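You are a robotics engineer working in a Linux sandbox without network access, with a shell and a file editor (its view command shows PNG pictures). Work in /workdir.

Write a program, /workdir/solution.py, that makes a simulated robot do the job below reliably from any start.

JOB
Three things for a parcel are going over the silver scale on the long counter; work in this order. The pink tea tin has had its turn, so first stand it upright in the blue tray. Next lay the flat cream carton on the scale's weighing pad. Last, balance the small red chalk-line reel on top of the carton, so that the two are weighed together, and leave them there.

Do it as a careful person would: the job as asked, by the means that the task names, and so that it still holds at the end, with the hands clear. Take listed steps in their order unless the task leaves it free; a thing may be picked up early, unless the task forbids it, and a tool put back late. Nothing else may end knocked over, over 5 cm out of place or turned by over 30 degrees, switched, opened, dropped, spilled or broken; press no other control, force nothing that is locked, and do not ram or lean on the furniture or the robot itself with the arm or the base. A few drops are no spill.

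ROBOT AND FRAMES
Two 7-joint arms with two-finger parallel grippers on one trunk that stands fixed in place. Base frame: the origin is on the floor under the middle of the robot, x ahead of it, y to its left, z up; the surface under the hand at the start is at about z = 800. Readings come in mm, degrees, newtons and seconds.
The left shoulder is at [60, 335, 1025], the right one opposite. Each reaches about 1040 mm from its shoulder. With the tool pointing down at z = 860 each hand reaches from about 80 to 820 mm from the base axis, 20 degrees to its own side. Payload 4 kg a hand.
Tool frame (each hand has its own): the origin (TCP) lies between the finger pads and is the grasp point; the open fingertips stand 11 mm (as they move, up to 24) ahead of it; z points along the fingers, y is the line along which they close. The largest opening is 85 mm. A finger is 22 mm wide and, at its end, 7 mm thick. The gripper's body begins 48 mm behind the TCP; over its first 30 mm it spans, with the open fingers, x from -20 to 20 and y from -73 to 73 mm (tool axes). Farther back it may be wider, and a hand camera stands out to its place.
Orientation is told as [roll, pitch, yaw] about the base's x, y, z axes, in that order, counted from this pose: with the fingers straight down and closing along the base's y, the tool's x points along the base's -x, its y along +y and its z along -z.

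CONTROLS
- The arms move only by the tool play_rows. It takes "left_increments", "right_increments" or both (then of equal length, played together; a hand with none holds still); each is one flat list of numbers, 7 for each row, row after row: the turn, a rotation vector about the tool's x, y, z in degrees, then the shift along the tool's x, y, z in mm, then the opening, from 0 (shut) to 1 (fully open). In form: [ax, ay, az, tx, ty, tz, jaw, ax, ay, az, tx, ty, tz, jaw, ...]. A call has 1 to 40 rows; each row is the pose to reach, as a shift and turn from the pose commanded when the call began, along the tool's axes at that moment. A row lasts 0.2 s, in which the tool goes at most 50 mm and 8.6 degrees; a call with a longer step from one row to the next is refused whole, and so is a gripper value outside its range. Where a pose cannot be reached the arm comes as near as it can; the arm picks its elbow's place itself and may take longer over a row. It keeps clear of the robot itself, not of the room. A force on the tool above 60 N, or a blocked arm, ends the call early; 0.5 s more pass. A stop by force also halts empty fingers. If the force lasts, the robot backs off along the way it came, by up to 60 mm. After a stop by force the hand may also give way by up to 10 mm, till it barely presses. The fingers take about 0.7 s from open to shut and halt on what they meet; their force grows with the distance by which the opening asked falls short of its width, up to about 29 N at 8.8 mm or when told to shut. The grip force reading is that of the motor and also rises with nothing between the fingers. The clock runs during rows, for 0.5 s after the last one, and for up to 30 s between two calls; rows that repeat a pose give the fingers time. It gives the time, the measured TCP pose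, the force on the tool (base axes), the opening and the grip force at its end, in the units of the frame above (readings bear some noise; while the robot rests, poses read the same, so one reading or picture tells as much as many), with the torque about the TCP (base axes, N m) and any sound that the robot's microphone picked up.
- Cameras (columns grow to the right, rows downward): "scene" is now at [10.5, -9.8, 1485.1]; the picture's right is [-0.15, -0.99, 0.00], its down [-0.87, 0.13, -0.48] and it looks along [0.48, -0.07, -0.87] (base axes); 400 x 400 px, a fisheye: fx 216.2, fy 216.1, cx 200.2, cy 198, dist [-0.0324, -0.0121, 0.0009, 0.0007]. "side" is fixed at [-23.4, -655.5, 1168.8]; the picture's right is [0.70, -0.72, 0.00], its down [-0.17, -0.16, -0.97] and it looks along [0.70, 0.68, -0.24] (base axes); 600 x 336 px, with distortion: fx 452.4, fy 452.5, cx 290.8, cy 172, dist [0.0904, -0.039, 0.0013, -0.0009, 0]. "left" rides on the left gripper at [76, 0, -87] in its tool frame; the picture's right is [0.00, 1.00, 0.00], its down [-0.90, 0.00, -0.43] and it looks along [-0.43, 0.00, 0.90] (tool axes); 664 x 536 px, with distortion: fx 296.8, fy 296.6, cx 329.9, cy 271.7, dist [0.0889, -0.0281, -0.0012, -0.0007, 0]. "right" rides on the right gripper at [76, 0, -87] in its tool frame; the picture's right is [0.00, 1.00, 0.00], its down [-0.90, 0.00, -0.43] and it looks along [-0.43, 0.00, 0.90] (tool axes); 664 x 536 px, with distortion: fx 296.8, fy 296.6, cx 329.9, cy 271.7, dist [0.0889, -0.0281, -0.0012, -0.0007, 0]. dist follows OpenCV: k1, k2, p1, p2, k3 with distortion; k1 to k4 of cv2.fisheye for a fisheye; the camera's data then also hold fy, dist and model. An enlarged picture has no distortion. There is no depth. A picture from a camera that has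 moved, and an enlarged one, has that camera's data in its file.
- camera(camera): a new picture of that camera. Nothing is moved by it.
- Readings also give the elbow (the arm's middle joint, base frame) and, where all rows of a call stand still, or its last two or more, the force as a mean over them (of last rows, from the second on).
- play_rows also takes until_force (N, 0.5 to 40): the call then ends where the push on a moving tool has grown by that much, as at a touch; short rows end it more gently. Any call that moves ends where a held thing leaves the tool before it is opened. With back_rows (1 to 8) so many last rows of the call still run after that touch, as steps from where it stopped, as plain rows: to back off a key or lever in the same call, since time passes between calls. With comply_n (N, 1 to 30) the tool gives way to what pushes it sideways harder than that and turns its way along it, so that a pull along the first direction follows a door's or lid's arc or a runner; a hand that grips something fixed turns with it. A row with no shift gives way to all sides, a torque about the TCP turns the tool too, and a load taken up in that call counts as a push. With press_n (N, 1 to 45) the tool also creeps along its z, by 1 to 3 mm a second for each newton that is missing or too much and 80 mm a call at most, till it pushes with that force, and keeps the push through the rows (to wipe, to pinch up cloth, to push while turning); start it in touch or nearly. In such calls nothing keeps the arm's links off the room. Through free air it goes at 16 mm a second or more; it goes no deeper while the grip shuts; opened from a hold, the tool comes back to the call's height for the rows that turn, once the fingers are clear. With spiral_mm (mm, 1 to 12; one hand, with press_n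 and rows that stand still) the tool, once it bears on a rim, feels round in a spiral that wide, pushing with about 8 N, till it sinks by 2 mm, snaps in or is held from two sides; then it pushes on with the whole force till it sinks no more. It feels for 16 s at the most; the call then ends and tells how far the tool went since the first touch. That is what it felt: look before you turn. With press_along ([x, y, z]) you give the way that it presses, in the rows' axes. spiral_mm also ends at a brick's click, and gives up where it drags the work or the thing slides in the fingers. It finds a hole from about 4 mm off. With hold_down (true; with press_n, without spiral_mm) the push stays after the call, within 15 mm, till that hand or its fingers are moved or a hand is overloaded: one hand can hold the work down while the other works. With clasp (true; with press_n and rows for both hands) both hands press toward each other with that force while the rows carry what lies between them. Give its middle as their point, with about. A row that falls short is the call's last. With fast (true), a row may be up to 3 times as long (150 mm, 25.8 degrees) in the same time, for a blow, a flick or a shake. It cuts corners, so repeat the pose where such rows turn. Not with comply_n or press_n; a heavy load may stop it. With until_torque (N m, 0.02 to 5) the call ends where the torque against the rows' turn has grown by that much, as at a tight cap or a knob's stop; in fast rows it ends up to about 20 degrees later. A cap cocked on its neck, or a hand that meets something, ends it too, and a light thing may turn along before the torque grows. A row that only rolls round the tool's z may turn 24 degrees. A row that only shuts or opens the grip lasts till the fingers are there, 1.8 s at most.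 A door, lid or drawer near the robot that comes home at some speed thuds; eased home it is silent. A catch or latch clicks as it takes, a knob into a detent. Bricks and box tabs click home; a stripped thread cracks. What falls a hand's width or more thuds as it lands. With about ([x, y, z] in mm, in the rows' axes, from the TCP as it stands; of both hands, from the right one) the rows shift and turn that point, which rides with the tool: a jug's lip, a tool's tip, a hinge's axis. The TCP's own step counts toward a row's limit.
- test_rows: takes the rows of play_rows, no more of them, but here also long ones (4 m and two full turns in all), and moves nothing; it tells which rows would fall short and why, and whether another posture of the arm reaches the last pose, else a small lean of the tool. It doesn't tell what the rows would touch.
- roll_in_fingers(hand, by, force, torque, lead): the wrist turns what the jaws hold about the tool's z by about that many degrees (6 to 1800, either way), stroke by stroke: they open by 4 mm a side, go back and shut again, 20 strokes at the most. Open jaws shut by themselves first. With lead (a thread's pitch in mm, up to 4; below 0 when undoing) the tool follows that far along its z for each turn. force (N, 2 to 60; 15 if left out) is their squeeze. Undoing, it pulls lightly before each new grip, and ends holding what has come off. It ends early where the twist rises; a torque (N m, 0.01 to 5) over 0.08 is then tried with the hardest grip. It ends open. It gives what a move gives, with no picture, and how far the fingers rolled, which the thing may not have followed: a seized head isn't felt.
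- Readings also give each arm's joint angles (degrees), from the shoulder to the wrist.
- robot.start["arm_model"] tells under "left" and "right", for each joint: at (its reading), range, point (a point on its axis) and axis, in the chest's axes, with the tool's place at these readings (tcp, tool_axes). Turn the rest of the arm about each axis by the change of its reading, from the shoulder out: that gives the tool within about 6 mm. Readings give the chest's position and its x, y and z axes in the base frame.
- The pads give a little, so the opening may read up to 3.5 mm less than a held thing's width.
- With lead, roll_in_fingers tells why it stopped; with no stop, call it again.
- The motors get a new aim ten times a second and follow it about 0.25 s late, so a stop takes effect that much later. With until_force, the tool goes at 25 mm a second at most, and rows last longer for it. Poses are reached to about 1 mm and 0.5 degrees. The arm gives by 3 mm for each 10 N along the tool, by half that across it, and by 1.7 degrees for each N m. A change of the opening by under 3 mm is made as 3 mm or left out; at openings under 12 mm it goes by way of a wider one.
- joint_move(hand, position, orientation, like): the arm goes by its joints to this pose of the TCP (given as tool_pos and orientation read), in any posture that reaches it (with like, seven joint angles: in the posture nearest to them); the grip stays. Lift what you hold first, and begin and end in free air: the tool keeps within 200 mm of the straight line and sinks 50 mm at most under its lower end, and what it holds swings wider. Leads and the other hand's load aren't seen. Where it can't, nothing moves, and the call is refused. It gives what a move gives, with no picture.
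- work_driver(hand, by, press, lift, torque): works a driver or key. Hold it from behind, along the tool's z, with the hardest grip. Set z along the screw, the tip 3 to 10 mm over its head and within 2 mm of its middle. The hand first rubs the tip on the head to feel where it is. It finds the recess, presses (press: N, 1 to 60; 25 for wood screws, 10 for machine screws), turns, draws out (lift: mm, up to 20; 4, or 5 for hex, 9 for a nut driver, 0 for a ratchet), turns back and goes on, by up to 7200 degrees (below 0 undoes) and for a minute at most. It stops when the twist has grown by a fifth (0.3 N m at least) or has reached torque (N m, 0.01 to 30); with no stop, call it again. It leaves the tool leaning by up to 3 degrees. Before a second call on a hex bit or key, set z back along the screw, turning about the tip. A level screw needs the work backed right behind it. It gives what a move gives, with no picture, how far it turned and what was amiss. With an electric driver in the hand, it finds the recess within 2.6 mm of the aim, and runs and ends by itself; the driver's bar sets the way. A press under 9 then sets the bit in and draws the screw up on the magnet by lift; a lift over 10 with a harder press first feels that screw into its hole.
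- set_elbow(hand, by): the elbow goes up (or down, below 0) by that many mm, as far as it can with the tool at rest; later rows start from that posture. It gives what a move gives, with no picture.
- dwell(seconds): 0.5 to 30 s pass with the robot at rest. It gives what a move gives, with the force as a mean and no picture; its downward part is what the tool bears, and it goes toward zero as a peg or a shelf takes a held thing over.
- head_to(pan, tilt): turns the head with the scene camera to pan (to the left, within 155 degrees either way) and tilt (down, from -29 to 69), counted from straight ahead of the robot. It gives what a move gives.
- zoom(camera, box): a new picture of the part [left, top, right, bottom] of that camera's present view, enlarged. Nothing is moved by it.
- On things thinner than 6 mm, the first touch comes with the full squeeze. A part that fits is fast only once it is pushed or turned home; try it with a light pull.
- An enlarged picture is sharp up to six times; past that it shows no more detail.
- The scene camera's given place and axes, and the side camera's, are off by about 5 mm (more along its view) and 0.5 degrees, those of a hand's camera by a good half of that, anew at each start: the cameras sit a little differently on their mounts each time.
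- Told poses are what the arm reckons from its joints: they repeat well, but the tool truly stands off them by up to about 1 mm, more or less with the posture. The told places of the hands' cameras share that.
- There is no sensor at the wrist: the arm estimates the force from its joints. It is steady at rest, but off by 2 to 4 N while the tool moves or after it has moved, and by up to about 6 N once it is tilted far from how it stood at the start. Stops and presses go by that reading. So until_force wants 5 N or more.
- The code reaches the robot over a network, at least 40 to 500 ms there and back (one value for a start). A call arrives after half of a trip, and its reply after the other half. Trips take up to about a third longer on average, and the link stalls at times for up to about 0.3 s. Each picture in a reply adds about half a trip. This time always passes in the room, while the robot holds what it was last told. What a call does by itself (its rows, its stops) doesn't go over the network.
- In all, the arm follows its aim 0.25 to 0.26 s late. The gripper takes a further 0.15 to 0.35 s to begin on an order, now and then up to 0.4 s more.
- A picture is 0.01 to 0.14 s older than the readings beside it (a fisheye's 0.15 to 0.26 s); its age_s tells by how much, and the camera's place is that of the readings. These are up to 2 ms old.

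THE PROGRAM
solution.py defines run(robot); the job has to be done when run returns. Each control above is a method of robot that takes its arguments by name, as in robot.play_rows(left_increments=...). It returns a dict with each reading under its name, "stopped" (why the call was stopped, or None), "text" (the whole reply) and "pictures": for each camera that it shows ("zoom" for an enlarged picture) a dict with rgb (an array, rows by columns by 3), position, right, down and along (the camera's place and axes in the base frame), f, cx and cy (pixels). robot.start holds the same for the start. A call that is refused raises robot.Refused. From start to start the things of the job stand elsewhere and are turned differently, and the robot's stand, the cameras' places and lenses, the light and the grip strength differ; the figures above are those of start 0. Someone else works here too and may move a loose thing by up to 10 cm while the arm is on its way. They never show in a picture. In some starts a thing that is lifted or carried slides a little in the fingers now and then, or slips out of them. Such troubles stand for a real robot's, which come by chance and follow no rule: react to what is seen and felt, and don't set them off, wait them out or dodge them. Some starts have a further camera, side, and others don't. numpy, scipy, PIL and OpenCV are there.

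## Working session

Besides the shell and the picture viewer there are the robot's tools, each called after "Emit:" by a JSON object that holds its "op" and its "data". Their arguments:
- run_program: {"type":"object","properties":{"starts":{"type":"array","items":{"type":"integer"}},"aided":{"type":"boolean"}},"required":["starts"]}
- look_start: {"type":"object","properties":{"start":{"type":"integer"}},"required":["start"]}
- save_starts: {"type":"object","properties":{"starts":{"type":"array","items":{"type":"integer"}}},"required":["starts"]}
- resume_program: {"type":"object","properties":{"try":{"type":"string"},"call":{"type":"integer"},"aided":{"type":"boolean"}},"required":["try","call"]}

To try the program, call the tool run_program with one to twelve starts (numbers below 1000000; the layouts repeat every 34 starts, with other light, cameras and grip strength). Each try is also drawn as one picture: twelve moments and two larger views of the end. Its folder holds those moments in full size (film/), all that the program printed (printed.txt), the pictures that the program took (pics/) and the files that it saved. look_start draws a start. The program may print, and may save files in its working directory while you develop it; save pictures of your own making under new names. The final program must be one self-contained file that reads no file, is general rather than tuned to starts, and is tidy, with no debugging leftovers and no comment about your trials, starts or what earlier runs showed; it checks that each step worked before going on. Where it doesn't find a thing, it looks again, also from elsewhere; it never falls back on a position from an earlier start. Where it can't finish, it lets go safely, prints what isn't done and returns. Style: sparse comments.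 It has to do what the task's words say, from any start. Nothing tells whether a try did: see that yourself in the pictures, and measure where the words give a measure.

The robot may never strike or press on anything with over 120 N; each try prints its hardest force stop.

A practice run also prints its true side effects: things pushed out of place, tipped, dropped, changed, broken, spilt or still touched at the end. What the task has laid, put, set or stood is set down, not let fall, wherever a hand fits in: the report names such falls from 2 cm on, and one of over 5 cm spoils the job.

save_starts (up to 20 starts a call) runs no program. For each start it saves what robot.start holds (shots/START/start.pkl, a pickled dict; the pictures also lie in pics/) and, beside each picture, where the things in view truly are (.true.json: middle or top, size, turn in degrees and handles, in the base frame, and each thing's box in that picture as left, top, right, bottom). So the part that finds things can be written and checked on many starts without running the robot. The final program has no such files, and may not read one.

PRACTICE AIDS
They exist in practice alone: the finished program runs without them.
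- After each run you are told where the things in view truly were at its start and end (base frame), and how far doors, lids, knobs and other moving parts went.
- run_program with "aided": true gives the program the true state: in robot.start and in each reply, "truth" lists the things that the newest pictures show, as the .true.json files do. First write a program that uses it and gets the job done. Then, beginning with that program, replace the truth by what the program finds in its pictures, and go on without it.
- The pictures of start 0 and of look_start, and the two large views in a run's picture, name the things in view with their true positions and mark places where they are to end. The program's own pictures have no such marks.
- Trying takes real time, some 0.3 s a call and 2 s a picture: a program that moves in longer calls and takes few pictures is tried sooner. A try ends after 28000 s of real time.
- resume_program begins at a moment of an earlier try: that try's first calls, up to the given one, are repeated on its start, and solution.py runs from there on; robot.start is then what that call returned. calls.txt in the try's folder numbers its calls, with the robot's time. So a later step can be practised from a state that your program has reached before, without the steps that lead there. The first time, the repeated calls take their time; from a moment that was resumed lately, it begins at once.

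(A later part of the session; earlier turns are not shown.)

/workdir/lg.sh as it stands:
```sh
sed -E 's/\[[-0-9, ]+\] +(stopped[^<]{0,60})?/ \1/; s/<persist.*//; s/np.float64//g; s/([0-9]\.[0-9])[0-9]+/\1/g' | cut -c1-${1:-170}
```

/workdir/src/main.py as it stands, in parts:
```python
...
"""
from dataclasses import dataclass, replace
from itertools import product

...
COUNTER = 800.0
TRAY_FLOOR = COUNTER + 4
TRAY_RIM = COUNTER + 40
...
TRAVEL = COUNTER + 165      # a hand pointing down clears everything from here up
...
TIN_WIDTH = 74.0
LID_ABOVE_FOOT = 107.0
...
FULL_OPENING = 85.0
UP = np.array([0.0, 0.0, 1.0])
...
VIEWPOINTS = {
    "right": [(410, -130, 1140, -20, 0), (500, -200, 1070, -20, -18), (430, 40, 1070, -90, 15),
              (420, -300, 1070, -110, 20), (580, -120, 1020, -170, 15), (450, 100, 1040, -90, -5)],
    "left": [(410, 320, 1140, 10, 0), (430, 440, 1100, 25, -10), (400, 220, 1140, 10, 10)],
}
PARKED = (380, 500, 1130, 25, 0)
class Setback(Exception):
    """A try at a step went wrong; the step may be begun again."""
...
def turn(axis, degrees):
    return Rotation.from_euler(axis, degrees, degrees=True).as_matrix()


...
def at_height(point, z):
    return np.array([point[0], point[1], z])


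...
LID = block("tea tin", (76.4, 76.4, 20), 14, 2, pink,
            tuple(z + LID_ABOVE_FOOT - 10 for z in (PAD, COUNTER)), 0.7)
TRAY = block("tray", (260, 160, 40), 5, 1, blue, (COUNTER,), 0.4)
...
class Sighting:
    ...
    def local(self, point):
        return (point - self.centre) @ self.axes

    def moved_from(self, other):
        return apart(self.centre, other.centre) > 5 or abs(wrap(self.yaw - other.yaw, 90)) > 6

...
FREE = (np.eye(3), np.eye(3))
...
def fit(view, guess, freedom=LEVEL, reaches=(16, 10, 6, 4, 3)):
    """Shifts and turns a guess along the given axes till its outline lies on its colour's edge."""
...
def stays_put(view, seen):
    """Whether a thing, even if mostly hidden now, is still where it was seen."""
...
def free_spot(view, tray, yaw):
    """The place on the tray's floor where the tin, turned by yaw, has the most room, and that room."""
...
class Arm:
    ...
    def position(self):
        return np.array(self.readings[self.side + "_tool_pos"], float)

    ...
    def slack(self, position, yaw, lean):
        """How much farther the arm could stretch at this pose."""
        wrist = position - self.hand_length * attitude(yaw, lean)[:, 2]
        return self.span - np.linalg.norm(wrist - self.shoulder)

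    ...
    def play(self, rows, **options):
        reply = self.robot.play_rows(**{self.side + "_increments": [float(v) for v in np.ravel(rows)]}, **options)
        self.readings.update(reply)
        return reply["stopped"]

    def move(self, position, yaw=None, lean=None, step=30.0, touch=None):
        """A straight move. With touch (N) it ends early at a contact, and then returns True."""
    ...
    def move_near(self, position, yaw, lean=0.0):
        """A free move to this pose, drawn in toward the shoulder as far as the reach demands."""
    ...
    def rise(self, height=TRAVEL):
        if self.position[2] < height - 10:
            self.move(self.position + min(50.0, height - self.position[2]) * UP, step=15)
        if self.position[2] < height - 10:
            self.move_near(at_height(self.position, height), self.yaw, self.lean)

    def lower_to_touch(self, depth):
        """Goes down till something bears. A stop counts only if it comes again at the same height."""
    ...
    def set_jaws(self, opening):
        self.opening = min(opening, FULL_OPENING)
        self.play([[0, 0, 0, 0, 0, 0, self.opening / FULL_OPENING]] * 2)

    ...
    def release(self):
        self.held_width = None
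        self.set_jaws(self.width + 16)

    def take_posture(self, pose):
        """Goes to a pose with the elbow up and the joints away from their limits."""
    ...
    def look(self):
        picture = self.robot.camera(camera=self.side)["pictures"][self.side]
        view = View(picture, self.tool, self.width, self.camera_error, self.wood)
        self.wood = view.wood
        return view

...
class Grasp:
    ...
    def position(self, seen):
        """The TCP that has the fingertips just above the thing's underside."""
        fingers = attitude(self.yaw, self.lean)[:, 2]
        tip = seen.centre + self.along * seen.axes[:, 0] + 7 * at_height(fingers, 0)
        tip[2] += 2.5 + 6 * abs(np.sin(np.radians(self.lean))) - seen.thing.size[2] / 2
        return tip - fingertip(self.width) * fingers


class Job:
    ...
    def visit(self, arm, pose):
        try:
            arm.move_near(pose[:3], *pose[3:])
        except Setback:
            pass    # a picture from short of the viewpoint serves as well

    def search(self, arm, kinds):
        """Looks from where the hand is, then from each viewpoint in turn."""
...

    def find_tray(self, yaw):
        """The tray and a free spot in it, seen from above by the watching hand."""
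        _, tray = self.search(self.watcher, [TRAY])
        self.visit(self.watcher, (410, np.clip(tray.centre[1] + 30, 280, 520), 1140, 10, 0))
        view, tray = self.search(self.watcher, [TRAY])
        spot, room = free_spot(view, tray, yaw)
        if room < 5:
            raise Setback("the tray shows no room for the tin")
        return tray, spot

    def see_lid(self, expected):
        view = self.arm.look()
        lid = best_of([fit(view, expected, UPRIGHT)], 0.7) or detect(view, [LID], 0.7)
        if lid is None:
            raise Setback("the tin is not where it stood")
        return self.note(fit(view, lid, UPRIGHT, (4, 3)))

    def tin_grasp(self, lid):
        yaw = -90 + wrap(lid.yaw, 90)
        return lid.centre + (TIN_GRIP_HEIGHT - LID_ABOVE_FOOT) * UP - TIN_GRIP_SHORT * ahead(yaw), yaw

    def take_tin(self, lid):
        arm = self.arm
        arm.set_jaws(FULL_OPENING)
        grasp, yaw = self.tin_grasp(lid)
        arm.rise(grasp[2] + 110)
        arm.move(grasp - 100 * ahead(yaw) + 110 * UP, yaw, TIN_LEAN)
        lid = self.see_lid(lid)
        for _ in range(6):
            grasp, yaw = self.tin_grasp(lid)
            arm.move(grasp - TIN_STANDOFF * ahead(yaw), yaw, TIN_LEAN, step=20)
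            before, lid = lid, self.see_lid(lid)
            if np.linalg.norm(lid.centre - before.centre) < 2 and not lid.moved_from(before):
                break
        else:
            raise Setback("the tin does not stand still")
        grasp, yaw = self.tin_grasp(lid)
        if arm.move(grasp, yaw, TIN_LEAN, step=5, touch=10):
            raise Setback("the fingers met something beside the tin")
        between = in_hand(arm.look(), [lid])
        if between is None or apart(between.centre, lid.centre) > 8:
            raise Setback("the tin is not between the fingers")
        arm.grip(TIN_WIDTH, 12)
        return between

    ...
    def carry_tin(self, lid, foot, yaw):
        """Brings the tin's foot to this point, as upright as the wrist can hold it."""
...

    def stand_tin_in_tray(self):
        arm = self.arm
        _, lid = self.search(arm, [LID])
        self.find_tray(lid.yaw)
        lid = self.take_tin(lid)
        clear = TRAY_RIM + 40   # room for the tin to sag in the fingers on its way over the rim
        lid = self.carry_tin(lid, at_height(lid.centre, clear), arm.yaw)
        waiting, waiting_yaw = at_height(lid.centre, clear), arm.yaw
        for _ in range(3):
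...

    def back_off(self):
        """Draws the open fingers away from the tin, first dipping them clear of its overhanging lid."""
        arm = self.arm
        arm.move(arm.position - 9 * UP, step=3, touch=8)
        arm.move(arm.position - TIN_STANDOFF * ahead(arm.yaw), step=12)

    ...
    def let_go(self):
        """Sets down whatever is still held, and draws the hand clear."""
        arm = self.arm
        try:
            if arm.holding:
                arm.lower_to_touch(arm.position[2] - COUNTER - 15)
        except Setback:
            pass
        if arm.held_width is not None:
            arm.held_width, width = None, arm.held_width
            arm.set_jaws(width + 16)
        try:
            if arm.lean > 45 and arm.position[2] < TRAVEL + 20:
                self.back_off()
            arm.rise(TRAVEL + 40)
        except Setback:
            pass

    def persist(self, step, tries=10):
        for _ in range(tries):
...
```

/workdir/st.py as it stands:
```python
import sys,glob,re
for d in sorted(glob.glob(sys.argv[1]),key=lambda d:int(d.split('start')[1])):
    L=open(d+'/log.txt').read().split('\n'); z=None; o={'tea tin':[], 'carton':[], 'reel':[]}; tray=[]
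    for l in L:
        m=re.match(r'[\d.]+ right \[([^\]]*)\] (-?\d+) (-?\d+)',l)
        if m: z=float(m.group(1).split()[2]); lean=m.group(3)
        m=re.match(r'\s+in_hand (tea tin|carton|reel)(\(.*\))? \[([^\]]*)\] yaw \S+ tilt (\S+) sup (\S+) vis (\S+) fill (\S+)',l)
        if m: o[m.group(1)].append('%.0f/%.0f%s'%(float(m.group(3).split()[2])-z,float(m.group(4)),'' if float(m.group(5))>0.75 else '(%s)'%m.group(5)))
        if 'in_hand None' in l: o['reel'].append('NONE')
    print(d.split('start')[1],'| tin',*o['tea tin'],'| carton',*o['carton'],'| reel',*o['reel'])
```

View /workdir/runs/009_start24/film.png

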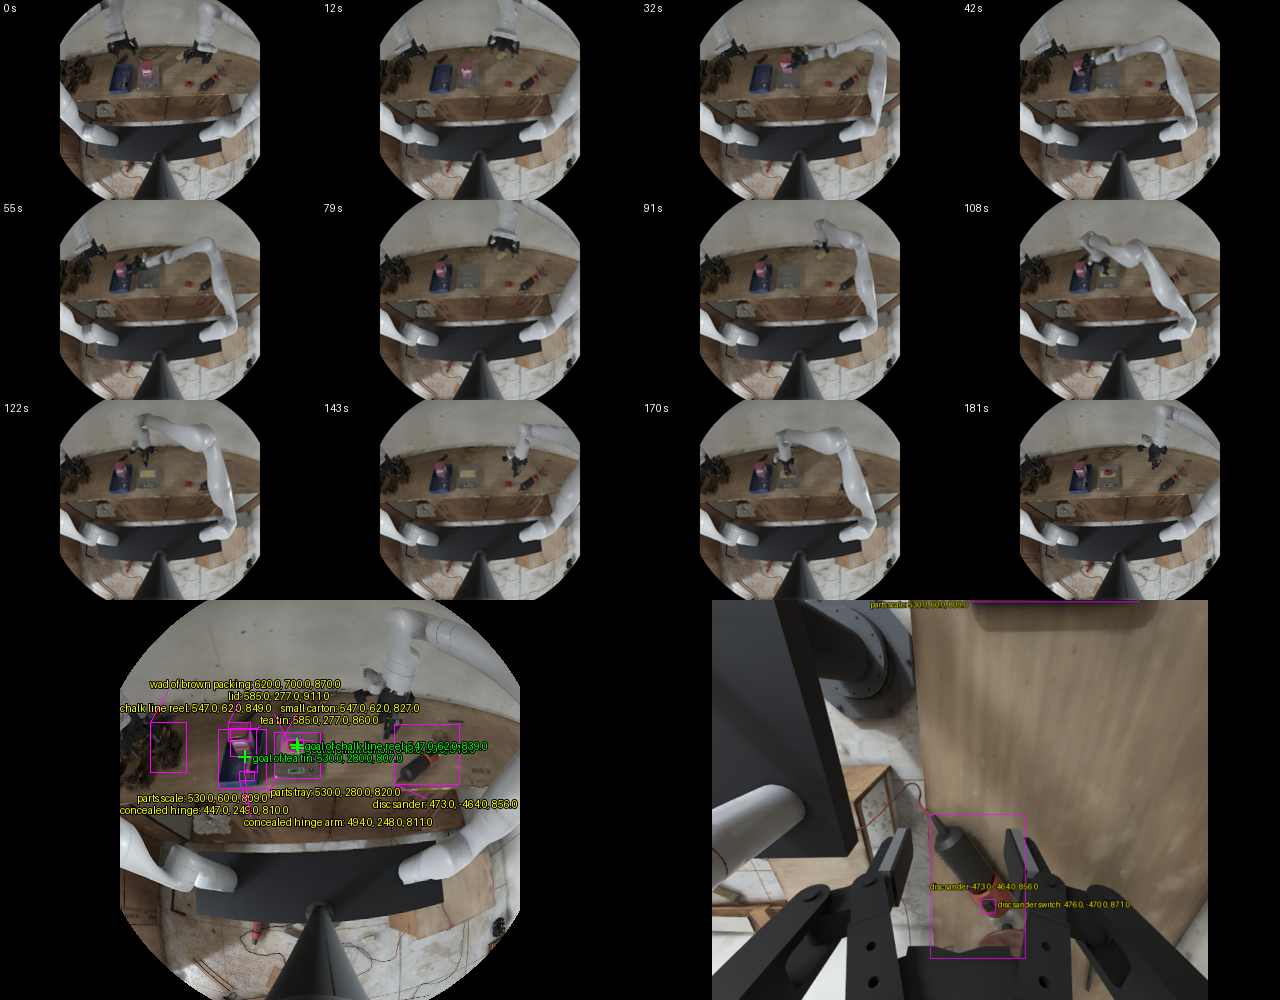

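```bash
cd /workdir && for r in 005 006 007 008; do echo $r; python3 st.py "runs/${r}_*" 2>/dev/null| cut -c1-170; done; grep -l "slipped" runs/*/log.txt
```

```text
005
0 | tin 35/1 35/0 35/0 35/0 34/0 | carton -15/1 -16/1 | reel -12/3 -13/4
006
1 | tin 34/1 33/0 34/0 34/0 34/0 | carton -15/1(0.71) -16/0(0.62) | reel -11/4 -12/4
2 | tin 36/1 35/0 36/0 36/0 36/0 | carton -17/2(0.75) -17/2(0.56) | reel -18/3 -19/1
3 | tin 35/1 35/0 35/1 35/0 35/0 | carton -15/1 -16/1(0.66) | reel -14/9 -15/9 -13/4 -13/4 -12/4 -13/4 -13/4 -12/4 -14/6 -14/6
4 | tin 35/1 35/0 35/0 34/0 34/0 | carton -15/0(0.71) -16/1(0.63) | reel -12/2(0.70) -11/4
5 | tin 35/1 17/14 18/5 18/4 17/4 | carton -14/0 -14/1(0.67) | reel -10/5 -16/3 -12/41 -15/42
6 | tin 35/0 36/1 35/0 35/0 36/0 | carton -16/1 -16/1(0.51) | reel -17/4 -17/3 -13/50 -13/55
7 | tin 35/0 34/0 34/0 34/0 34/0 | carton -16/2 -15/0 | reel -10/4 -11/4 -12/39 -12/41
8 | tin 36/0 36/1 35/0 36/0 35/0 | carton -15/2 -15/1(0.62) -14/1(0.61) -16/1(0.58) | reel -16/23 -13/7 -12/48 -13/46
9 | tin 35/1 35/0 34/0 35/0 35/0 | carton -15/1 -14/1(0.65) | reel -11/4 -12/3 -13/5 -13/5 -13/5 -12/5
10 | tin 35/1 35/0 35/0 35/0 35/0 | carton -15/1(0.66) -14/1 | reel -7/10 -8/9
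11 | tin 35/1 34/0 34/0 34/0 34/0 | carton -14/1 -14/0(0.61) | reel -12/2 -11/4 -13/40 -13/40
12 | tin 36/0 35/1 36/1 35/0 35/1 35/1 35/1 36/1 36/0 36/0 36/1 36/1 36/1 36/1 36/1 36/0 35/0 35/0 35/1 35/1 35/0 35/0 35/0 35/0 35/0 36/1 36/1 35/1 35/1 36/1 35/1 35/1 3
007
5 | tin 34/1 34/0 34/1 34/0 34/0 | carton -14/1 -15/1(0.67) | reel -10/5 -11/4
12 | tin 35/0 35/0 35/0 34/0 35/0 | carton -15/1(0.62) -14/1(0.69) | reel -10/2(0.67) -11/3
13 | tin 34/1 34/0 27/1 25/2 24/1 | carton -14/1 -14/1 -17/5 -16/1 -14/1 | reel -7/9 -8/9
14 | tin 36/0 37/1 36/1 36/0 36/0 | carton -14/0 -19/1(0.64) | reel -8/5 -16/5
15 | tin 35/1 34/0 27/1 28/0 27/0 | carton -18/2 -17/0 | reel -18/15 -26/13
16 | tin 35/1 15/13 20/1 20/0 20/0 | carton -14/0 -15/1 -14/1 | reel -11/6 -13/8
17 | tin 35/1 34/0 35/1 34/0 34/0 | carton -14/1 -14/0 | reel -10/4 -11/5
18 | tin 33/3 33/0 33/0 34/0 34/0 | carton -17/0 -16/1 | reel -12/10 -11/7
19 | tin 35/0 34/0 34/0 34/0 34/0 | carton -15/0(0.53) -21/1(0.68) | reel -11/3 -12/2 -15/3
20 | tin 36/0 35/0 36/0 36/0 36/0 | carton -16/1(0.56) -15/1 | reel -12/2(0.69) -13/2
21 | tin 35/1 29/0 29/0 29/0 29/0 | carton -17/1 -15/1(0.75) | reel -11/2 -13/7 -14/8
22 | tin 32/4 32/0 33/2 34/0 34/0 | carton -14/0 -14/0 | reel -10/5 -9/8
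008
23 | tin 35/1 35/0 34/0 34/0 34/0 | carton -15/1 -14/1 | reel -11/4 -11/4
24 | tin 35/3 34/1 14/19 18/1 17/3 | carton | reel
25 | tin 35/1 34/0 35/0 35/0 34/0 | carton -14/0 | reel NONE
26 | tin 35/1 35/0 35/0 35/0 35/0 | carton -15/1 -16/1(0.71) | reel -11/3 -12/3
27 | tin 35/1 35/0 35/0 35/0 34/0 | carton -14/1 -15/1 | reel -10/1 -12/2
28 | tin 34/1 34/1 33/1 34/0 26/1 | carton -17/1 -16/1 | reel -13/4 -12/6
29 | tin 36/1 12/16 18/1 18/1 19/1 | carton -16/1 -23/3 -23/4 -15/1 -16/1(0.63) -16/1(0.66) | reel -10/4 -11/4
30 | tin 34/2 34/0 31/0 31/0 31/0 | carton -16/0(0.75) -15/0 | reel -10/4 -11/3 -11/4
31 | tin 35/1 35/0 35/0 35/0 36/0 | carton -15/0 -15/0(0.64) -16/1(0.60) -16/1(0.51) | reel -11/2 -12/5
32 | tin 34/1 34/0 34/0 34/0 34/0 | carton -18/0 -17/1 -17/0 -17/0 | reel -16/4 -16/5
33 | tin 34/2 13/20 18/4 18/4 17/4 | carton -17/0 -18/1(0.75) -18/0 -23/0 | reel -16/19(0.67) -16/16
runs/007_start13/log.txt
runs/007_start14/log.txt
runs/007_start16/log.txt
runs/007_start19/log.txt
runs/007_start21/log.txt
runs/008_start30/log.txt
runs/009_start29/log.txt
```

```bash
cd /workdir && cp src/main.py src/main_v009.py && python3 - <<'EOF'
s=open('src/main.py').read()
def rep(a,b):
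    global s
    assert s.count(a)==1,(s.count(a),a)
    s=s.replace(a,b)

rep('''        reply = self.robot.play_rows(**{self.side + "_increments": [float(v) for v in np.ravel(rows)]}, **options)
        self.readings.update(reply)
''','''        try:
            reply = self.robot.play_rows(**{self.side + "_increments": np.ravel(rows).tolist()}, **options)
        except self.robot.Refused as refusal:
            raise Setback(refusal)
        self.readings.update(reply)
''')

rep('''    def find_tray(self, yaw):
        """The tray and a free spot in it, seen from above by the watching hand."""
        _, tray = self.search(self.watcher, [TRAY])
        self.visit(self.watcher, (410, np.clip(tray.centre[1] + 30, 280, 520), 1140, 10, 0))
        view, tray = self.search(self.watcher, [TRAY])
        spot, room = free_spot(view, tray, yaw)
        if room < 5:
            raise Setback("the tray shows no room for the tin")
        return tray, spot
''','''    def find_tray(self):
        """The tray, seen from above by the watching hand."""
        _, tray = self.search(self.watcher, [TRAY])
        self.visit(self.watcher, (410, np.clip(tray.centre[1] + 30, 280, 520), 1140, 10, 0))
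        return self.search(self.watcher, [TRAY])
''')

rep('''    def take_tin(self, lid):
        arm = self.arm
        arm.set_jaws(FULL_OPENING)
''','''    def face_tin(self, lid):
        """Brings the open hand in front of the tin. Returns the lid once two looks agree on it."""
        arm = self.arm
        arm.set_jaws(FULL_OPENING)
''')
rep('''            if np.linalg.norm(lid.centre - before.centre) < 2 and not lid.moved_from(before):
                break
        else:
            raise Setback("the tin does not stand still")
        grasp, yaw = self.tin_grasp(lid)
''','''            if np.linalg.norm(lid.centre - before.centre) < 2 and not lid.moved_from(before):
                return lid
        raise Setback("the tin does not stand still")

    def take_tin(self, lid):
        arm = self.arm
        grasp, yaw = self.tin_grasp(lid)
''')

a=s.index('    def stand_tin_in_tray(self):'); b=s.index('    def back_off(self):')
s=s[:a]+'''    def put_tin_in_tray(self, lid):
        """Sets the held tin down on a free spot. Returns the tray and the lid as they are seen then."""
        arm = self.arm
        clear = TRAY_RIM + 40   # room for the tin to sag in the fingers on its way over the rim
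        lid = self.carry_tin(lid, at_height(lid.centre, clear), arm.yaw)
        waiting, waiting_yaw = at_height(lid.centre, clear), arm.yaw
        for _ in range(3):
            view, tray = self.find_tray()
            spot, room = free_spot(view, tray, waiting_yaw)
            if room < 5:
                raise Setback("the tray shows no room for the tin")
            yaw = next((waiting_yaw + by for by in (0, -10, 10, -20, 20, -30, -40)
                        if arm.slack(spot + 120 * UP, waiting_yaw + by, 86) > 35), None)
            if yaw is None:
                raise Setback("the tray is out of reach")
            lid = self.carry_tin(lid, at_height(spot, clear), yaw)
            if stays_put(self.watcher.look(), tray):
                break
            lid = self.carry_tin(lid, waiting, waiting_yaw)
        else:
            raise Setback("the tray does not stay in its place")
        lid = self.carry_tin(lid, spot + 35 * UP, yaw)
        self.carry_tin(lid, spot + 22 * UP, yaw)
        if not arm.lower_to_touch(45):
            raise Setback("the tin found no floor")
        arm.release()
        self.back_off()
        return tray, self.see_lid(Sighting(LID, spot + LID_ABOVE_FOOT * UP, turn("z", yaw)))

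    def stands_in(self, tray, lid):
        """Whether the tin in front of the hand stands upright on the tray's floor."""
        inside = np.abs(tray.local(lid.centre)[:2]) < np.array(TRAY.size[:2]) / 2 - TIN_WIDTH / 2
        on_floor = abs(lid.centre[2] - LID_ABOVE_FOOT - TRAY_FLOOR) < 7
        return inside.all() and on_floor and fit(self.arm.look(), lid, FREE, (5, 3, 2)).tilt < 5

    def stand_tin_in_tray(self):
        arm = self.arm
        _, lid = self.search(arm, [LID])
        _, tray = self.find_tray()
        lid = self.face_tin(lid)
        if not self.stands_in(tray, lid):
            tray, lid = self.put_tin_in_tray(self.take_tin(lid))
            if not self.stands_in(tray, lid):
                raise Setback("the tin does not stand upright on the tray's floor")
        arm.rise(TRAVEL + 40)
        self.visit(self.watcher, PARKED)
        arm.move(VIEWPOINTS["right"][2][:3], -90, 15)
        arm.take_posture(VIEWPOINTS["right"][0])

'''+s[b:]

rep('''        try:
            if arm.holding:
                arm.lower_to_touch(arm.position[2] - COUNTER - 15)
        except Setback:
            pass
        if arm.held_width is not None:
            arm.held_width, width = None, arm.held_width
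            arm.set_jaws(width + 16)
        try:
            if arm.lean > 45 and arm.position[2] < TRAVEL + 20:
                self.back_off()
            arm.rise(TRAVEL + 40)
        except Setback:
            pass
''','''        with suppress(Setback):
            if arm.holding:
                arm.lower_to_touch(arm.position[2] - COUNTER - 15)
        with suppress(Setback):
            if arm.held_width is not None:
                arm.held_width, width = None, arm.held_width
                arm.set_jaws(width + 16)
            if arm.lean > 45 and arm.position[2] < TRAVEL + 20:
                self.back_off()
            arm.rise(TRAVEL + 40)
''')
rep('''        try:
            arm.move_near(pose[:3], *pose[3:])
        except Setback:
            pass    # a picture from short of the viewpoint serves as well
''','''        with suppress(Setback):     # a picture from short of the viewpoint serves as well
            arm.move_near(pose[:3], *pose[3:])
''')
rep('from dataclasses import dataclass, replace\n','from contextlib import suppress\nfrom dataclasses import dataclass, replace\n')
open('src/main.py','w').write(s)
EOF
cat > src/inject.py <<'EOF'

_put = Job.put_tin_in_tray
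_N = [0]
def _put2(self, lid):
    r = _put(self, lid); _N[0] += 1
    if _N[0] == 1: raise Setback("INJECTED after the tin was set down")
    return r
Job.put_tin_in_tray = _put2
EOF
cat src/main.py src/hook.py src/inject.py > solution.py && python3 -c "import ast;ast.parse(open('solution.py').read())" && echo ok
```

```text
ok
```

Emit:
{"op": "run_program", "data": {"starts": [49,52,46,43], "aided": true}}

```text
start 49: the program ran to its end; ended at 173 s after 120 calls; force stops 0; side effects: none; picture: runs/010_start49/film.png
truly, at the start (base frame, mm): tea tin middle [498.0, 234.0, 874.0], turned -90.0 degrees; parts tray middle [480.0, 454.0, 820.0], turned 0.0 degrees; small carton middle [534.0, 77.0, 809.0], turned 11.0 degrees; chalk line reel middle [374.0, -55.0, 813.0], turned -109.0 degrees; lid middle [498.0, 234.0, 925.0], turned -90.0 degrees; parts scale tare button middle [394.0, 179.0, 819.0], slid to -0.0 (shut 0.0, open 2.0); concealed hinge arm middle [444.0, 422.0, 811.0], turned to -0.0 degrees (shut 0.0, open 100.0); concealed hinge middle [397.0, 423.0, 810.0], turned -2.0 degrees; parts scale middle [480.0, 234.0, 809.0], turned -90.0 degrees
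truly, at the end (base frame, mm): tea tin middle [534.0, 459.0, 860.0], turned -89.0 degrees; parts tray middle [480.0, 454.0, 820.0], turned 0.0 degrees; small carton middle [500.0, 236.0, 827.0], turned 90.0 degrees; parts scale pan top [498.0, 234.0, 818.0], turned -90.0 degrees; chalk line reel middle [498.0, 237.0, 849.0], turned -90.0 degrees; lid middle [534.0, 459.0, 911.0], turned -89.0 degrees; disc sander switch middle [426.0, -420.0, 871.0], slid to 0.0 (shut 0.0, open 12.0); disc sander middle [423.0, -414.0, 856.0], turned -58.0 degrees; concealed hinge middle [397.0, 423.0, 810.0], turned -2.0 degrees; concealed hinge arm middle [444.0, 422.0, 811.0], turned to -0.0 degrees (shut 0.0, open 100.0); wad of brown packing middle [570.0, 750.0, 870.0], turned -90.0 degrees; parts scale middle [480.0, 234.0, 809.0], turned -90.0 degrees; parts scale tare button middle [394.0, 179.0, 819.0], slid to -0.0 (shut 0.0, open 2.0)
truly, parts that move: parts scale tare button slides from 0 (shut) to 2 (open) mm: -0 at the start, -0 to -0 on the way, -0 at the end; concealed hinge arm turns from 0 (shut) to 100 (open) degrees: -0 at the start, -0 to -0 on the way, -0 at the end; disc sander switch slides from 0 (shut) to 12 (open) mm: 0 at the start, 0 to 0 on the way, 0 at the end
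stand tin in tray: INJECTED after the tin was set down
Done: the tin stands in the tray, and the reel rests on the carton on the scale's pad.

start 52: the program ran to its end; ended at 182 s after 113 calls; force stops 0; side effects: none; picture: runs/010_start52/film.png
truly, at the start (base frame, mm): tea tin middle [548.0, 189.0, 874.0], turned -90.0 degrees; parts tray middle [530.0, 409.0, 820.0], turned 0.0 degrees; small carton middle [613.0, 15.0, 809.0], turned -17.0 degrees; parts scale pan top [548.0, 189.0, 818.0], turned -90.0 degrees; chalk line reel middle [486.0, -158.0, 813.0], turned -118.0 degrees; lid middle [548.0, 189.0, 925.0], turned -90.0 degrees; parts scale tare button middle [444.0, 134.0, 819.0], slid to -0.0 (shut 0.0, open 2.0); concealed hinge middle [447.0, 378.0, 810.0], turned -2.0 degrees; concealed hinge arm middle [494.0, 377.0, 811.0], turned to -0.0 degrees (shut 0.0, open 100.0); parts scale middle [530.0, 189.0, 809.0], turned -90.0 degrees; disc sander switch middle [476.0, -420.0, 871.0], slid to 0.0 (shut 0.0, open 12.0)
truly, at the end (base frame, mm): tea tin middle [586.0, 434.0, 860.0], turned -100.0 degrees; parts tray middle [530.0, 409.0, 820.0], turned 0.0 degrees; small carton middle [549.0, 192.0, 827.0], turned 90.0 degrees; parts scale pan top [548.0, 189.0, 818.0], turned -90.0 degrees; chalk line reel middle [548.0, 193.0, 849.0], turned -90.0 degrees; disc sander switch middle [476.0, -420.0, 871.0], slid to 0.0 (shut 0.0, open 12.0); lid middle [586.0, 434.0, 911.0], turned -100.0 degrees; disc sander middle [473.0, -414.0, 856.0], turned -58.0 degrees; concealed hinge middle [447.0, 378.0, 810.0], turned -2.0 degrees; concealed hinge arm middle [494.0, 377.0, 811.0], turned to -0.0 degrees (shut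 0.0, open 100.0); parts scale tare button middle [444.0, 134.0, 819.0], slid to -0.0 (shut 0.0, open 2.0); wad of brown packing middle [620.0, 750.0, 870.0], turned -90.0 degrees
truly, parts that move: parts scale tare button slides from 0 (shut) to 2 (open) mm: -0 at the start, -0 to -0 on the way, -0 at the end; concealed hinge arm turns from 0 (shut) to 100 (open) degrees: -0 at the start, -0 to -0 on the way, -0 at the end; disc sander switch slides from 0 (shut) to 12 (open) mm: 0 at the start, 0 to 0 on the way, 0 at the end; right middle base cupboard door turns from 0 (shut) to 100 (open) degrees: 0 at the start, 0 to 0 on the way, 0 at the end
stand tin in tray: INJECTED after the tin was set down
Done: the tin stands in the tray, and the reel rests on the carton on the scale's pad.

start 46: the program ran to its end; ended at 153 s after 124 calls; force stops 0; side effects: hinge tray was pushed out of place; picture: runs/010_start46/film.png
truly, at the start (base frame, mm): tea tin middle [448.0, 30.0, 874.0], turned -90.0 degrees; parts tray middle [371.0, 274.0, 820.0], turned 87.0 degrees; small carton middle [659.0, -272.0, 809.0], turned -106.0 degrees; parts scale pan top [448.0, 30.0, 818.0], turned -90.0 degrees; chalk line reel middle [354.0, -210.0, 813.0], turned -105.0 degrees; lid middle [448.0, 30.0, 925.0], turned -90.0 degrees; concealed hinge middle [398.0, 190.0, 810.0], turned 86.0 degrees; parts scale middle [430.0, 30.0, 809.0], turned -90.0 degrees; concealed hinge arm middle [402.0, 237.0, 811.0], turned to -0.0 degrees (shut 0.0, open 100.0); parts scale tare button middle [344.0, -25.0, 819.0], slid to -0.0 (shut 0.0, open 2.0); disc sander switch middle [376.0, -470.0, 871.0], slid to 0.0 (shut 0.0, open 12.0); disc sander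 middle [373.0, -464.0, 856.0], turned -58.0 degrees; rubbing stone middle [672.0, 285.0, 810.0], turned -35.0 degrees; water level tube middle [734.0, 27.0, 808.0]
truly, at the end (base frame, mm): tea tin middle [347.0, 263.0, 860.0], turned -83.0 degrees; parts tray middle [355.0, 210.0, 820.0], turned 94.0 degrees; small carton middle [452.0, 1.0, 827.0], turned -85.0 degrees; parts scale pan top [451.0, 1.0, 818.0], turned -86.0 degrees; chalk line reel middle [452.0, -1.0, 849.0], turned -85.0 degrees; parts scale tare button middle [352.0, -61.0, 819.0], slid to -0.0 (shut 0.0, open 2.0); lid middle [347.0, 263.0, 911.0], turned -83.0 degrees; parts scale middle [434.0, 0.0, 809.0], turned -86.0 degrees; disc sander switch middle [376.0, -470.0, 871.0], slid to 0.0 (shut 0.0, open 12.0); disc sander middle [373.0, -464.0, 856.0], turned -58.0 degrees; wad of brown packing middle [520.0, 700.0, 870.0], turned -90.0 degrees; concealed hinge middle [392.0, 129.0, 810.0], turned 92.0 degrees
truly, parts that move: concealed hinge arm turns from 0 (shut) to 100 (open) degrees: -0 at the start, -0 to -0 on the way, -0 at the end; parts scale tare button slides from 0 (shut) to 2 (open) mm: -0 at the start, -0 to -0 on the way, -0 at the end; disc sander switch slides from 0 (shut) to 12 (open) mm: 0 at the start, 0 to 0 on the way, 0 at the end; right middle base cupboard door turns from 0 (shut) to 100 (open) degrees: 0 at the start, 0 to 0 on the way, 0 at the end
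stand tin in tray: INJECTED after the tin was set down
Done: the tin stands in the tray, and the reel rests on the carton on the scale's pad.

start 43: the program ran to its end; ended at 149 s after 110 calls; force stops 0; side effects: none; picture: runs/010_start43/film.png
truly, at the start (base frame, mm): tea tin middle [498.0, 106.0, 874.0], turned -90.0 degrees; parts tray middle [411.0, 326.0, 820.0], turned 1.0 degrees; small carton middle [557.0, -128.0, 809.0], turned 31.0 degrees; parts scale pan top [498.0, 106.0, 818.0], turned -90.0 degrees; chalk line reel middle [574.0, -29.0, 813.0], turned -165.0 degrees; lid middle [498.0, 106.0, 925.0], turned -90.0 degrees; concealed hinge arm middle [376.0, 293.0, 811.0], turned to -0.0 degrees (shut 0.0, open 100.0); concealed hinge middle [329.0, 293.0, 810.0], turned 0.0 degrees; parts scale middle [480.0, 106.0, 809.0], turned -90.0 degrees; parts scale tare button middle [394.0, 51.0, 819.0], slid to -0.0 (shut 0.0, open 2.0); rubbing stone middle [722.0, 360.0, 810.0], turned -35.0 degrees; disc sander switch middle [426.0, -420.0, 871.0], slid to 0.0 (shut 0.0, open 12.0)
truly, at the end (base frame, mm): tea tin middle [467.0, 338.0, 860.0], turned -90.0 degrees; parts tray middle [411.0, 326.0, 820.0], turned 1.0 degrees; small carton middle [499.0, 106.0, 827.0], turned 90.0 degrees; parts scale pan top [498.0, 106.0, 818.0], turned -90.0 degrees; chalk line reel middle [498.0, 104.0, 849.0], turned -90.0 degrees; lid middle [467.0, 338.0, 911.0], turned -90.0 degrees; disc sander switch middle [426.0, -420.0, 871.0], slid to 0.0 (shut 0.0, open 12.0); disc sander middle [423.0, -414.0, 856.0], turned -58.0 degrees; parts scale tare button middle [394.0, 51.0, 819.0], slid to -0.0 (shut 0.0, open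 2.0); concealed hinge arm middle [376.0, 293.0, 811.0], turned to -0.0 degrees (shut 0.0, open 100.0); concealed hinge middle [329.0, 293.0, 810.0], turned 0.0 degrees; parts scale middle [480.0, 106.0, 809.0], turned -90.0 degrees; wad of brown packing middle [570.0, 750.0, 870.0], turned -90.0 degrees
truly, parts that move: concealed hinge arm turns from 0 (shut) to 100 (open) degrees: -0 at the start, -0 to -0 on the way, -0 at the end; parts scale tare button slides from 0 (shut) to 2 (open) mm: -0 at the start, -0 to -0 on the way, -0 at the end; disc sander switch slides from 0 (shut) to 12 (open) mm: 0 at the start, 0 to 0 on the way, 0 at the end
stand tin in tray: INJECTED after the tin was set down
Done: the tin stands in the tray, and the reel rests on the carton on the scale's pad.
```

```bash
cd /workdir && head -110 runs/010_start46/log.txt | sh lg.sh 190
```

```text
2.0 left [ 409.1  320.6 1139.9] 10 0 w 85.2 0.0 F [0.2, 0.1, 0.3]  move<move_near<visit<prepare
6.5 right [ 410.3 -129.9 1140.3] -20 0 w 85.2 0.0 F [0.9, 0.2, -0.3]  set_jaws<prepare
  look 0 right calibrate<prepare
     fit fingers [ 411.4 -131.4 1139.7] yaw 160.1 tilt 179.7 sup 0.5 vis 1.0 fill 0.3
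  look 1 right search<stand_tin_in_tray
     detect tea tin [449.3  29.4 925. ] yaw 0.1 tilt 0.0 sup 0.9 vis 1.0 fill 0.9
  look 2 left search<find_tray<stand_tin_in_tray
     detect tray [371.6 276.1 820. ] yaw 87.2 tilt 0.0 sup 0.9 vis 1.0 fill 0.9
7.9 left [ 410.2  306.2 1140. ] 10 0 w 85.2 0.2 F [0.3, 0.3, -0.1]  move<move_near<visit<find_tray
  look 3 left search<find_tray<stand_tin_in_tray
     detect tray [371.3 275.6 820. ] yaw 87.2 tilt 0.0 sup 0.9 vis 1.0 fill 0.9
9.1 right [ 410.3 -129.8 1140.3] -20 0 w 85.2 0.0 F [0.3, 0.0, -0.2]  set_jaws<face_tin<stand_tin_in_tray
15.4 right [ 449.1  -82.6 1000.3] -90 72 w 85.2 0.1 F [0.1, -0.6, 5.1]  move<face_tin<stand_tin_in_tray
  look 4 right see_lid<face_tin<stand_tin_in_tray
     fit tea tin [448.8  29.4 925.7] yaw -0.7 tilt 0.0 sup 1.0 vis 1.0 fill 0.9
     fit tea tin [448.8  29.4 925.7] yaw -0.8 tilt 0.0 sup 1.0 vis 1.0 fill 0.9
17.4 right [446.9 -51.7 890. ] -91 72 w 85.2 0.1 F [-1.8, -0.4, 5.2]  move<face_tin<stand_tin_in_tray
  look 5 right see_lid<face_tin<stand_tin_in_tray
     fit tea tin [449.   32.1 923.8] yaw -0.6 tilt 0.0 sup 0.9 vis 1.0 fill 0.9
     fit tea tin [449.   32.1 923.8] yaw -0.5 tilt 0.0 sup 0.9 vis 1.0 fill 0.9
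18.3 right [448.5 -50.3 889. ] -91 72 w 85.2 0.1 F [-0.2, 0.0, 5.2]  move<face_tin<stand_tin_in_tray
  look 6 right see_lid<face_tin<stand_tin_in_tray
     fit tea tin [448.8  32.2 923.8] yaw -0.4 tilt 0.0 sup 0.9 vis 1.0 fill 0.9
     fit tea tin [448.8  32.1 923.9] yaw -0.4 tilt 0.0 sup 0.9 vis 1.0 fill 0.9
22.0 right [448.9  20.5 889. ] -90 72 w 85.2 0.2 F [-0.6, -0.2, 4.5]  move<take_tin<stand_tin_in_tray
  look 7 right take_tin<stand_tin_in_tray
     in_hand tea tin [448.6  29.9 924.7] yaw -0.4 tilt 0.3 sup 0.9 vis 0.8 fill 0.9
23.6 right [448.8  20.4 889.2] -90 72 w 73.6 27.8 F [-1.3, -0.6, 4.7]  set_jaws<grip<take_tin<stand_tin_in_tray
25.0 right [448.8  19.9 951.3] -90 71 w 73.6 27.9 F [-0.7, 0.4, 2.0]  move<carry_tin<put_tin_in_tray
      truth tea tin [449.0, 30.0, 936.0] -90.0 1
  look 8 right held_lid<carry_tin<put_tin_in_tray
     in_hand tea tin [449.5  30.4 986.6] yaw -90.0 tilt 0.5 sup 0.9 vis 0.8 fill 0.9
  look 9 left search<find_tray<put_tin_in_tray
     detect tray [371.5 276.3 820. ] yaw 87.3 tilt 0.0 sup 0.9 vis 1.0 fill 0.9
26.2 left [ 410.4  306.6 1140.1] 10 0 w 85.2 0.1 F [0.3, 0.3, 0.5]  move<move_near<visit<find_tray
  look 10 left search<find_tray<put_tin_in_tray
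     detect tray [371.4 276.  820. ] yaw 87.2 tilt 0.0 sup 0.9 vis 1.0 fill 0.9
     free_spot (array([369.9, 328.1, 804.        ]), np.float32(20.0))
30.3 right [370.7 319.2 953.3] -90 72 w 73.6 27.9 F [-0.5, 0.9, 2.8]  move<carry_tin<put_tin_in_tray
      truth tea tin [371.0, 329.0, 938.0] -91.0 0
  look 11 right held_lid<carry_tin<put_tin_in_tray
     in_hand tea tin [371.2 329.7 988.9] yaw -90.3 tilt 0.3 sup 1.0 vis 0.8 fill 0.9
  look 12 left put_tin_in_tray<stand_tin_in_tray
     fit tray [371.9 277.8 820. ] yaw 87.2 tilt 0.0 sup 0.3 vis 1.0 fill 0.2
31.9 right [369.2 316.7 909.7] -90 72 w 73.6 27.6 F [0.5, -0.2, 3.3]  move<carry_tin<put_tin_in_tray
      truth tea tin [370.0, 327.0, 895.0] -90.0 0
  look 13 right held_lid<carry_tin<put_tin_in_tray
     in_hand tea tin [370.3 326.9 945.5] yaw -89.9 tilt 0.6 sup 1.0 vis 0.8 fill 0.9
32.9 right [368.8 318.3 897.1] -90 71 w 73.6 27.6 F [-1.6, 0.4, 2.6]  move<carry_tin<put_tin_in_tray
      truth tea tin [369.0, 328.0, 883.0] -90.0 1
  look 14 right held_lid<carry_tin<put_tin_in_tray
     in_hand tea tin [369.3 329.  933.2] yaw -89.9 tilt 0.4 sup 1.0 vis 0.8 fill 0.9
36.7 right [368.8 318.4 875.5] -90 72 w 73.6 28.0 F [-0.4, 0.2, 4.4]  stopped in row 15 (right hand): the force on the tool changed by as mu move<lower_to_touch<put_tin_in_tray
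38.0 right [368.6 318.7 875.7] -90 72 w 73.6 28.1 F [-1.5, -0.1, 5.7]  stopped in row 4 (right hand): the force on the tool changed by as muc move<lower_to_touch<put_tin_in_tray
39.4 right [368.6 318.7 875.7] -90 71 w 85.2 0.1 F [-0.7, -0.3, 6.1]  set_jaws<release<put_tin_in_tray
40.6 right [369.2 318.7 866.1] -90 72 w 85.2 0.1 F [-0.7, 0.3, 4.6]  move<back_off<put_tin_in_tray
42.3 right [369.1 248.4 866.8] -90 72 w 85.2 0.1 F [-1.5, 0.2, 4.9]  move<back_off<put_tin_in_tray
      truth tea tin [369.0, 328.0, 860.0] -90.0 0
  look 15 right see_lid<put_tin_in_tray<stand_tin_in_tray
     fit tea tin [369.  330.4 910.4] yaw -90.5 tilt 0.0 sup 0.9 vis 1.0 fill 0.9
     fit tea tin [369.  330.4 910.4] yaw -90.5 tilt 0.0 sup 0.9 vis 1.0 fill 0.9
##### stand tin in tray: INJECTED after the tin was set down
43.7 right [368.9 248.9 860.3] -90 71 w 85.2 0.1 F [-2.3, -1.4, 10.6]  move<back_off<let_go
45.5 right [367.  182.5 861. ] -90 71 w 85.2 0.1 F [-0.4, 7.7, 10.5]  move<back_off<let_go
46.9 right [368.6 177.8 907.5] -90 71 w 85.2 0.0 F [-0.6, 0.5, 5.5]  move<rise<let_go
48.2 right [ 369.   178.1 1005.2] -90 71 w 85.2 0.0 F [-1.6, 0.4, 4.6]  move<move_near<rise<let_go
      truth tea tin [347.0, 263.0, 860.0] -83.0 0
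      truth parts tray [355.0, 210.0, 820.0] 94.0 0
      truth parts scale [434.0, 0.0, 809.0] -86.0 0
  look 16 right search<stand_tin_in_tray
     detect tea tin [345.8 266.2 907. ] yaw 4.6 tilt 0.0 sup 0.8 vis 1.0 fill 0.9
  look 17 left search<find_tray<stand_tin_in_tray
     detect tray [355.8 212.8 820. ] yaw 94.1 tilt 0.0 sup 0.9 vis 1.0 fill 0.6
49.8 left [ 409.8  279.7 1139.7] 10 0 w 85.2 0.1 F [-0.3, -0.1, -0.6]  move<move_near<visit<find_tray
  look 18 left search<find_tray<stand_tin_in_tray
     detect tray [355.8 211.7 820. ] yaw 94.0 tilt 0.0 sup 0.9 vis 1.0 fill 0.6
51.0 right [ 368.8  178.3 1004.9] -90 71 w 85.2 0.1 F [-1.7, 0.7, 5.1]  set_jaws<face_tin<stand_tin_in_tray
52.0 right [354.9 154.2 982.1] -86 72 w 85.2 0.1 F [-1.1, 0.4, 5.2]  move<face_tin<stand_tin_in_tray
  look 19 right see_lid<face_tin<stand_tin_in_tray
     fit tea tin [347.5 263.5 911.3] yaw 7.2 tilt 0.0 sup 1.0 vis 1.0 fill 0.9
     fit tea tin [347.5 263.5 911.4] yaw 7.2 tilt 0.0 sup 1.0 vis 1.0 fill 0.9
54.1 right [358.1 182.3 876. ] -83 72 w 85.2 0.1 F [-1.3, 0.0, 5.1]  move<face_tin<stand_tin_in_tray
  look 20 right see_lid<face_tin<stand_tin_in_tray
     fit tea tin [347.4 264.2 910.4] yaw 6.9 tilt 0.0 sup 0.9 vis 1.0 fill 0.9
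     fit tea tin [347.4 264.2 910.4] yaw 6.9 tilt 0.0 sup 0.9 vis 1.0 fill 0.9
  look 21 right stands_in<stand_tin_in_tray
     fit tea tin [347.2 263.9 910.8] yaw 7.1 tilt 0.3 sup 0.9 vis 1.0 fill 0.9
55.9 right [357.7 182.  925.6] -83 72 w 85.2 0.1 F [-0.9, 0.2, 4.9]  move<rise<stand_tin_in_tray
57.1 right [ 357.7  181.7 1005.6] -83 71 w 85.2 0.1 F [-0.1, 0.0, 4.4]  move<move_near<rise<stand_tin_in_tray
59.4 left [ 379.7  500.5 1131.4] 25 0 w 85.2 0.0 F [0.4, 0.3, 0.2]  move<move_near<visit<stand_tin_in_tray
62.6 right [ 431.2   39.  1068.9] -90 15 w 85.2 0.1 F [0.2, 0.7, 2.0]  move<stand_tin_in_tray
  look 22 right search<find_pad<lay_carton_on_pad
     detect scale [ 4.3e+02 -7.0e-01  8.1e+02] yaw 4.6 tilt 0.0 sup 0.8 vis 1.0 fill 0.9
69.0 right [ 4.3e+02 -7.0e-01  1.0e+03] -20 0 w 85.2 0.0 F [-0.2, 0.0, 0.1]  move<move_near<look_down_on<find_pad
  look 23 right look_down_on<find_pad<lay_carton_on_pad
     detect scale [ 4.3e+02 -6.0e-01  8.1e+02] yaw 4.9 tilt 0.0 sup 0.9 vis 1.0 fill 0.9
     pad_of [453.3   0.9 818.        ]
  look 24 right search<inspect<pick_up<lay_carton_on_pad
     detect carton [ 661.7 -273.6  809. ] yaw 72.5 tilt 0.0 sup 1.0 vis 0.4 fill 0.9
73.8 right [ 661.8 -274.4  965.9] -20 0 w 85.2 0.1 F [-0.4, 0.0, 0.4]  move<move_near<look_down_on<inspect
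  look 25 right look_down_on<inspect<pick_up<lay_carton_on_pad
     detect carton [ 660.5 -272.7  809. ] yaw 73.7 tilt 0.0 sup 1.0 vis 1.0 fill 1.0
     fit carton [ 659.8 -272.5  811.9] yaw 73.7 tilt 1.1 sup 1.0 vis 1.0 fill 0.9
     measure carton [ 660.5 -272.7  809. ] yaw 73.7 tilt 0.0 sup 1.0 vis 1.0 fill 1.0
     Grasp(yaw=(-106.2), lean=0.0, width=60, margin=8.0, along=0.0, put_yaw=(-85.1))
75.7 right [ 661.8 -274.3  966. ] -20 0 w 76.5 0.0 F [-0.3, -0.1, 0.5]  set_jaws<close_in<pick_up<lay_carton_on_pad
79.9 right [ 660.7 -272.9  965.2] -106 0 w 76.5 0.1 F [-0.9, 0.9, 0.5]  move<move_near<close_in<pick_up
81.4 right [ 661.  -272.8  879. ] -106 0 w 76.5 0.0 F [0.4, 0.6, 0.1]  move<close_in<pick_up<lay_carton_on_pad
  look 26 right close_in<pick_up<lay_carton_on_pad
     fit carton [ 660.  -272.7  809. ] yaw 73.8 tilt 0.0 sup 1.0 vis 1.0 fill 1.0
```

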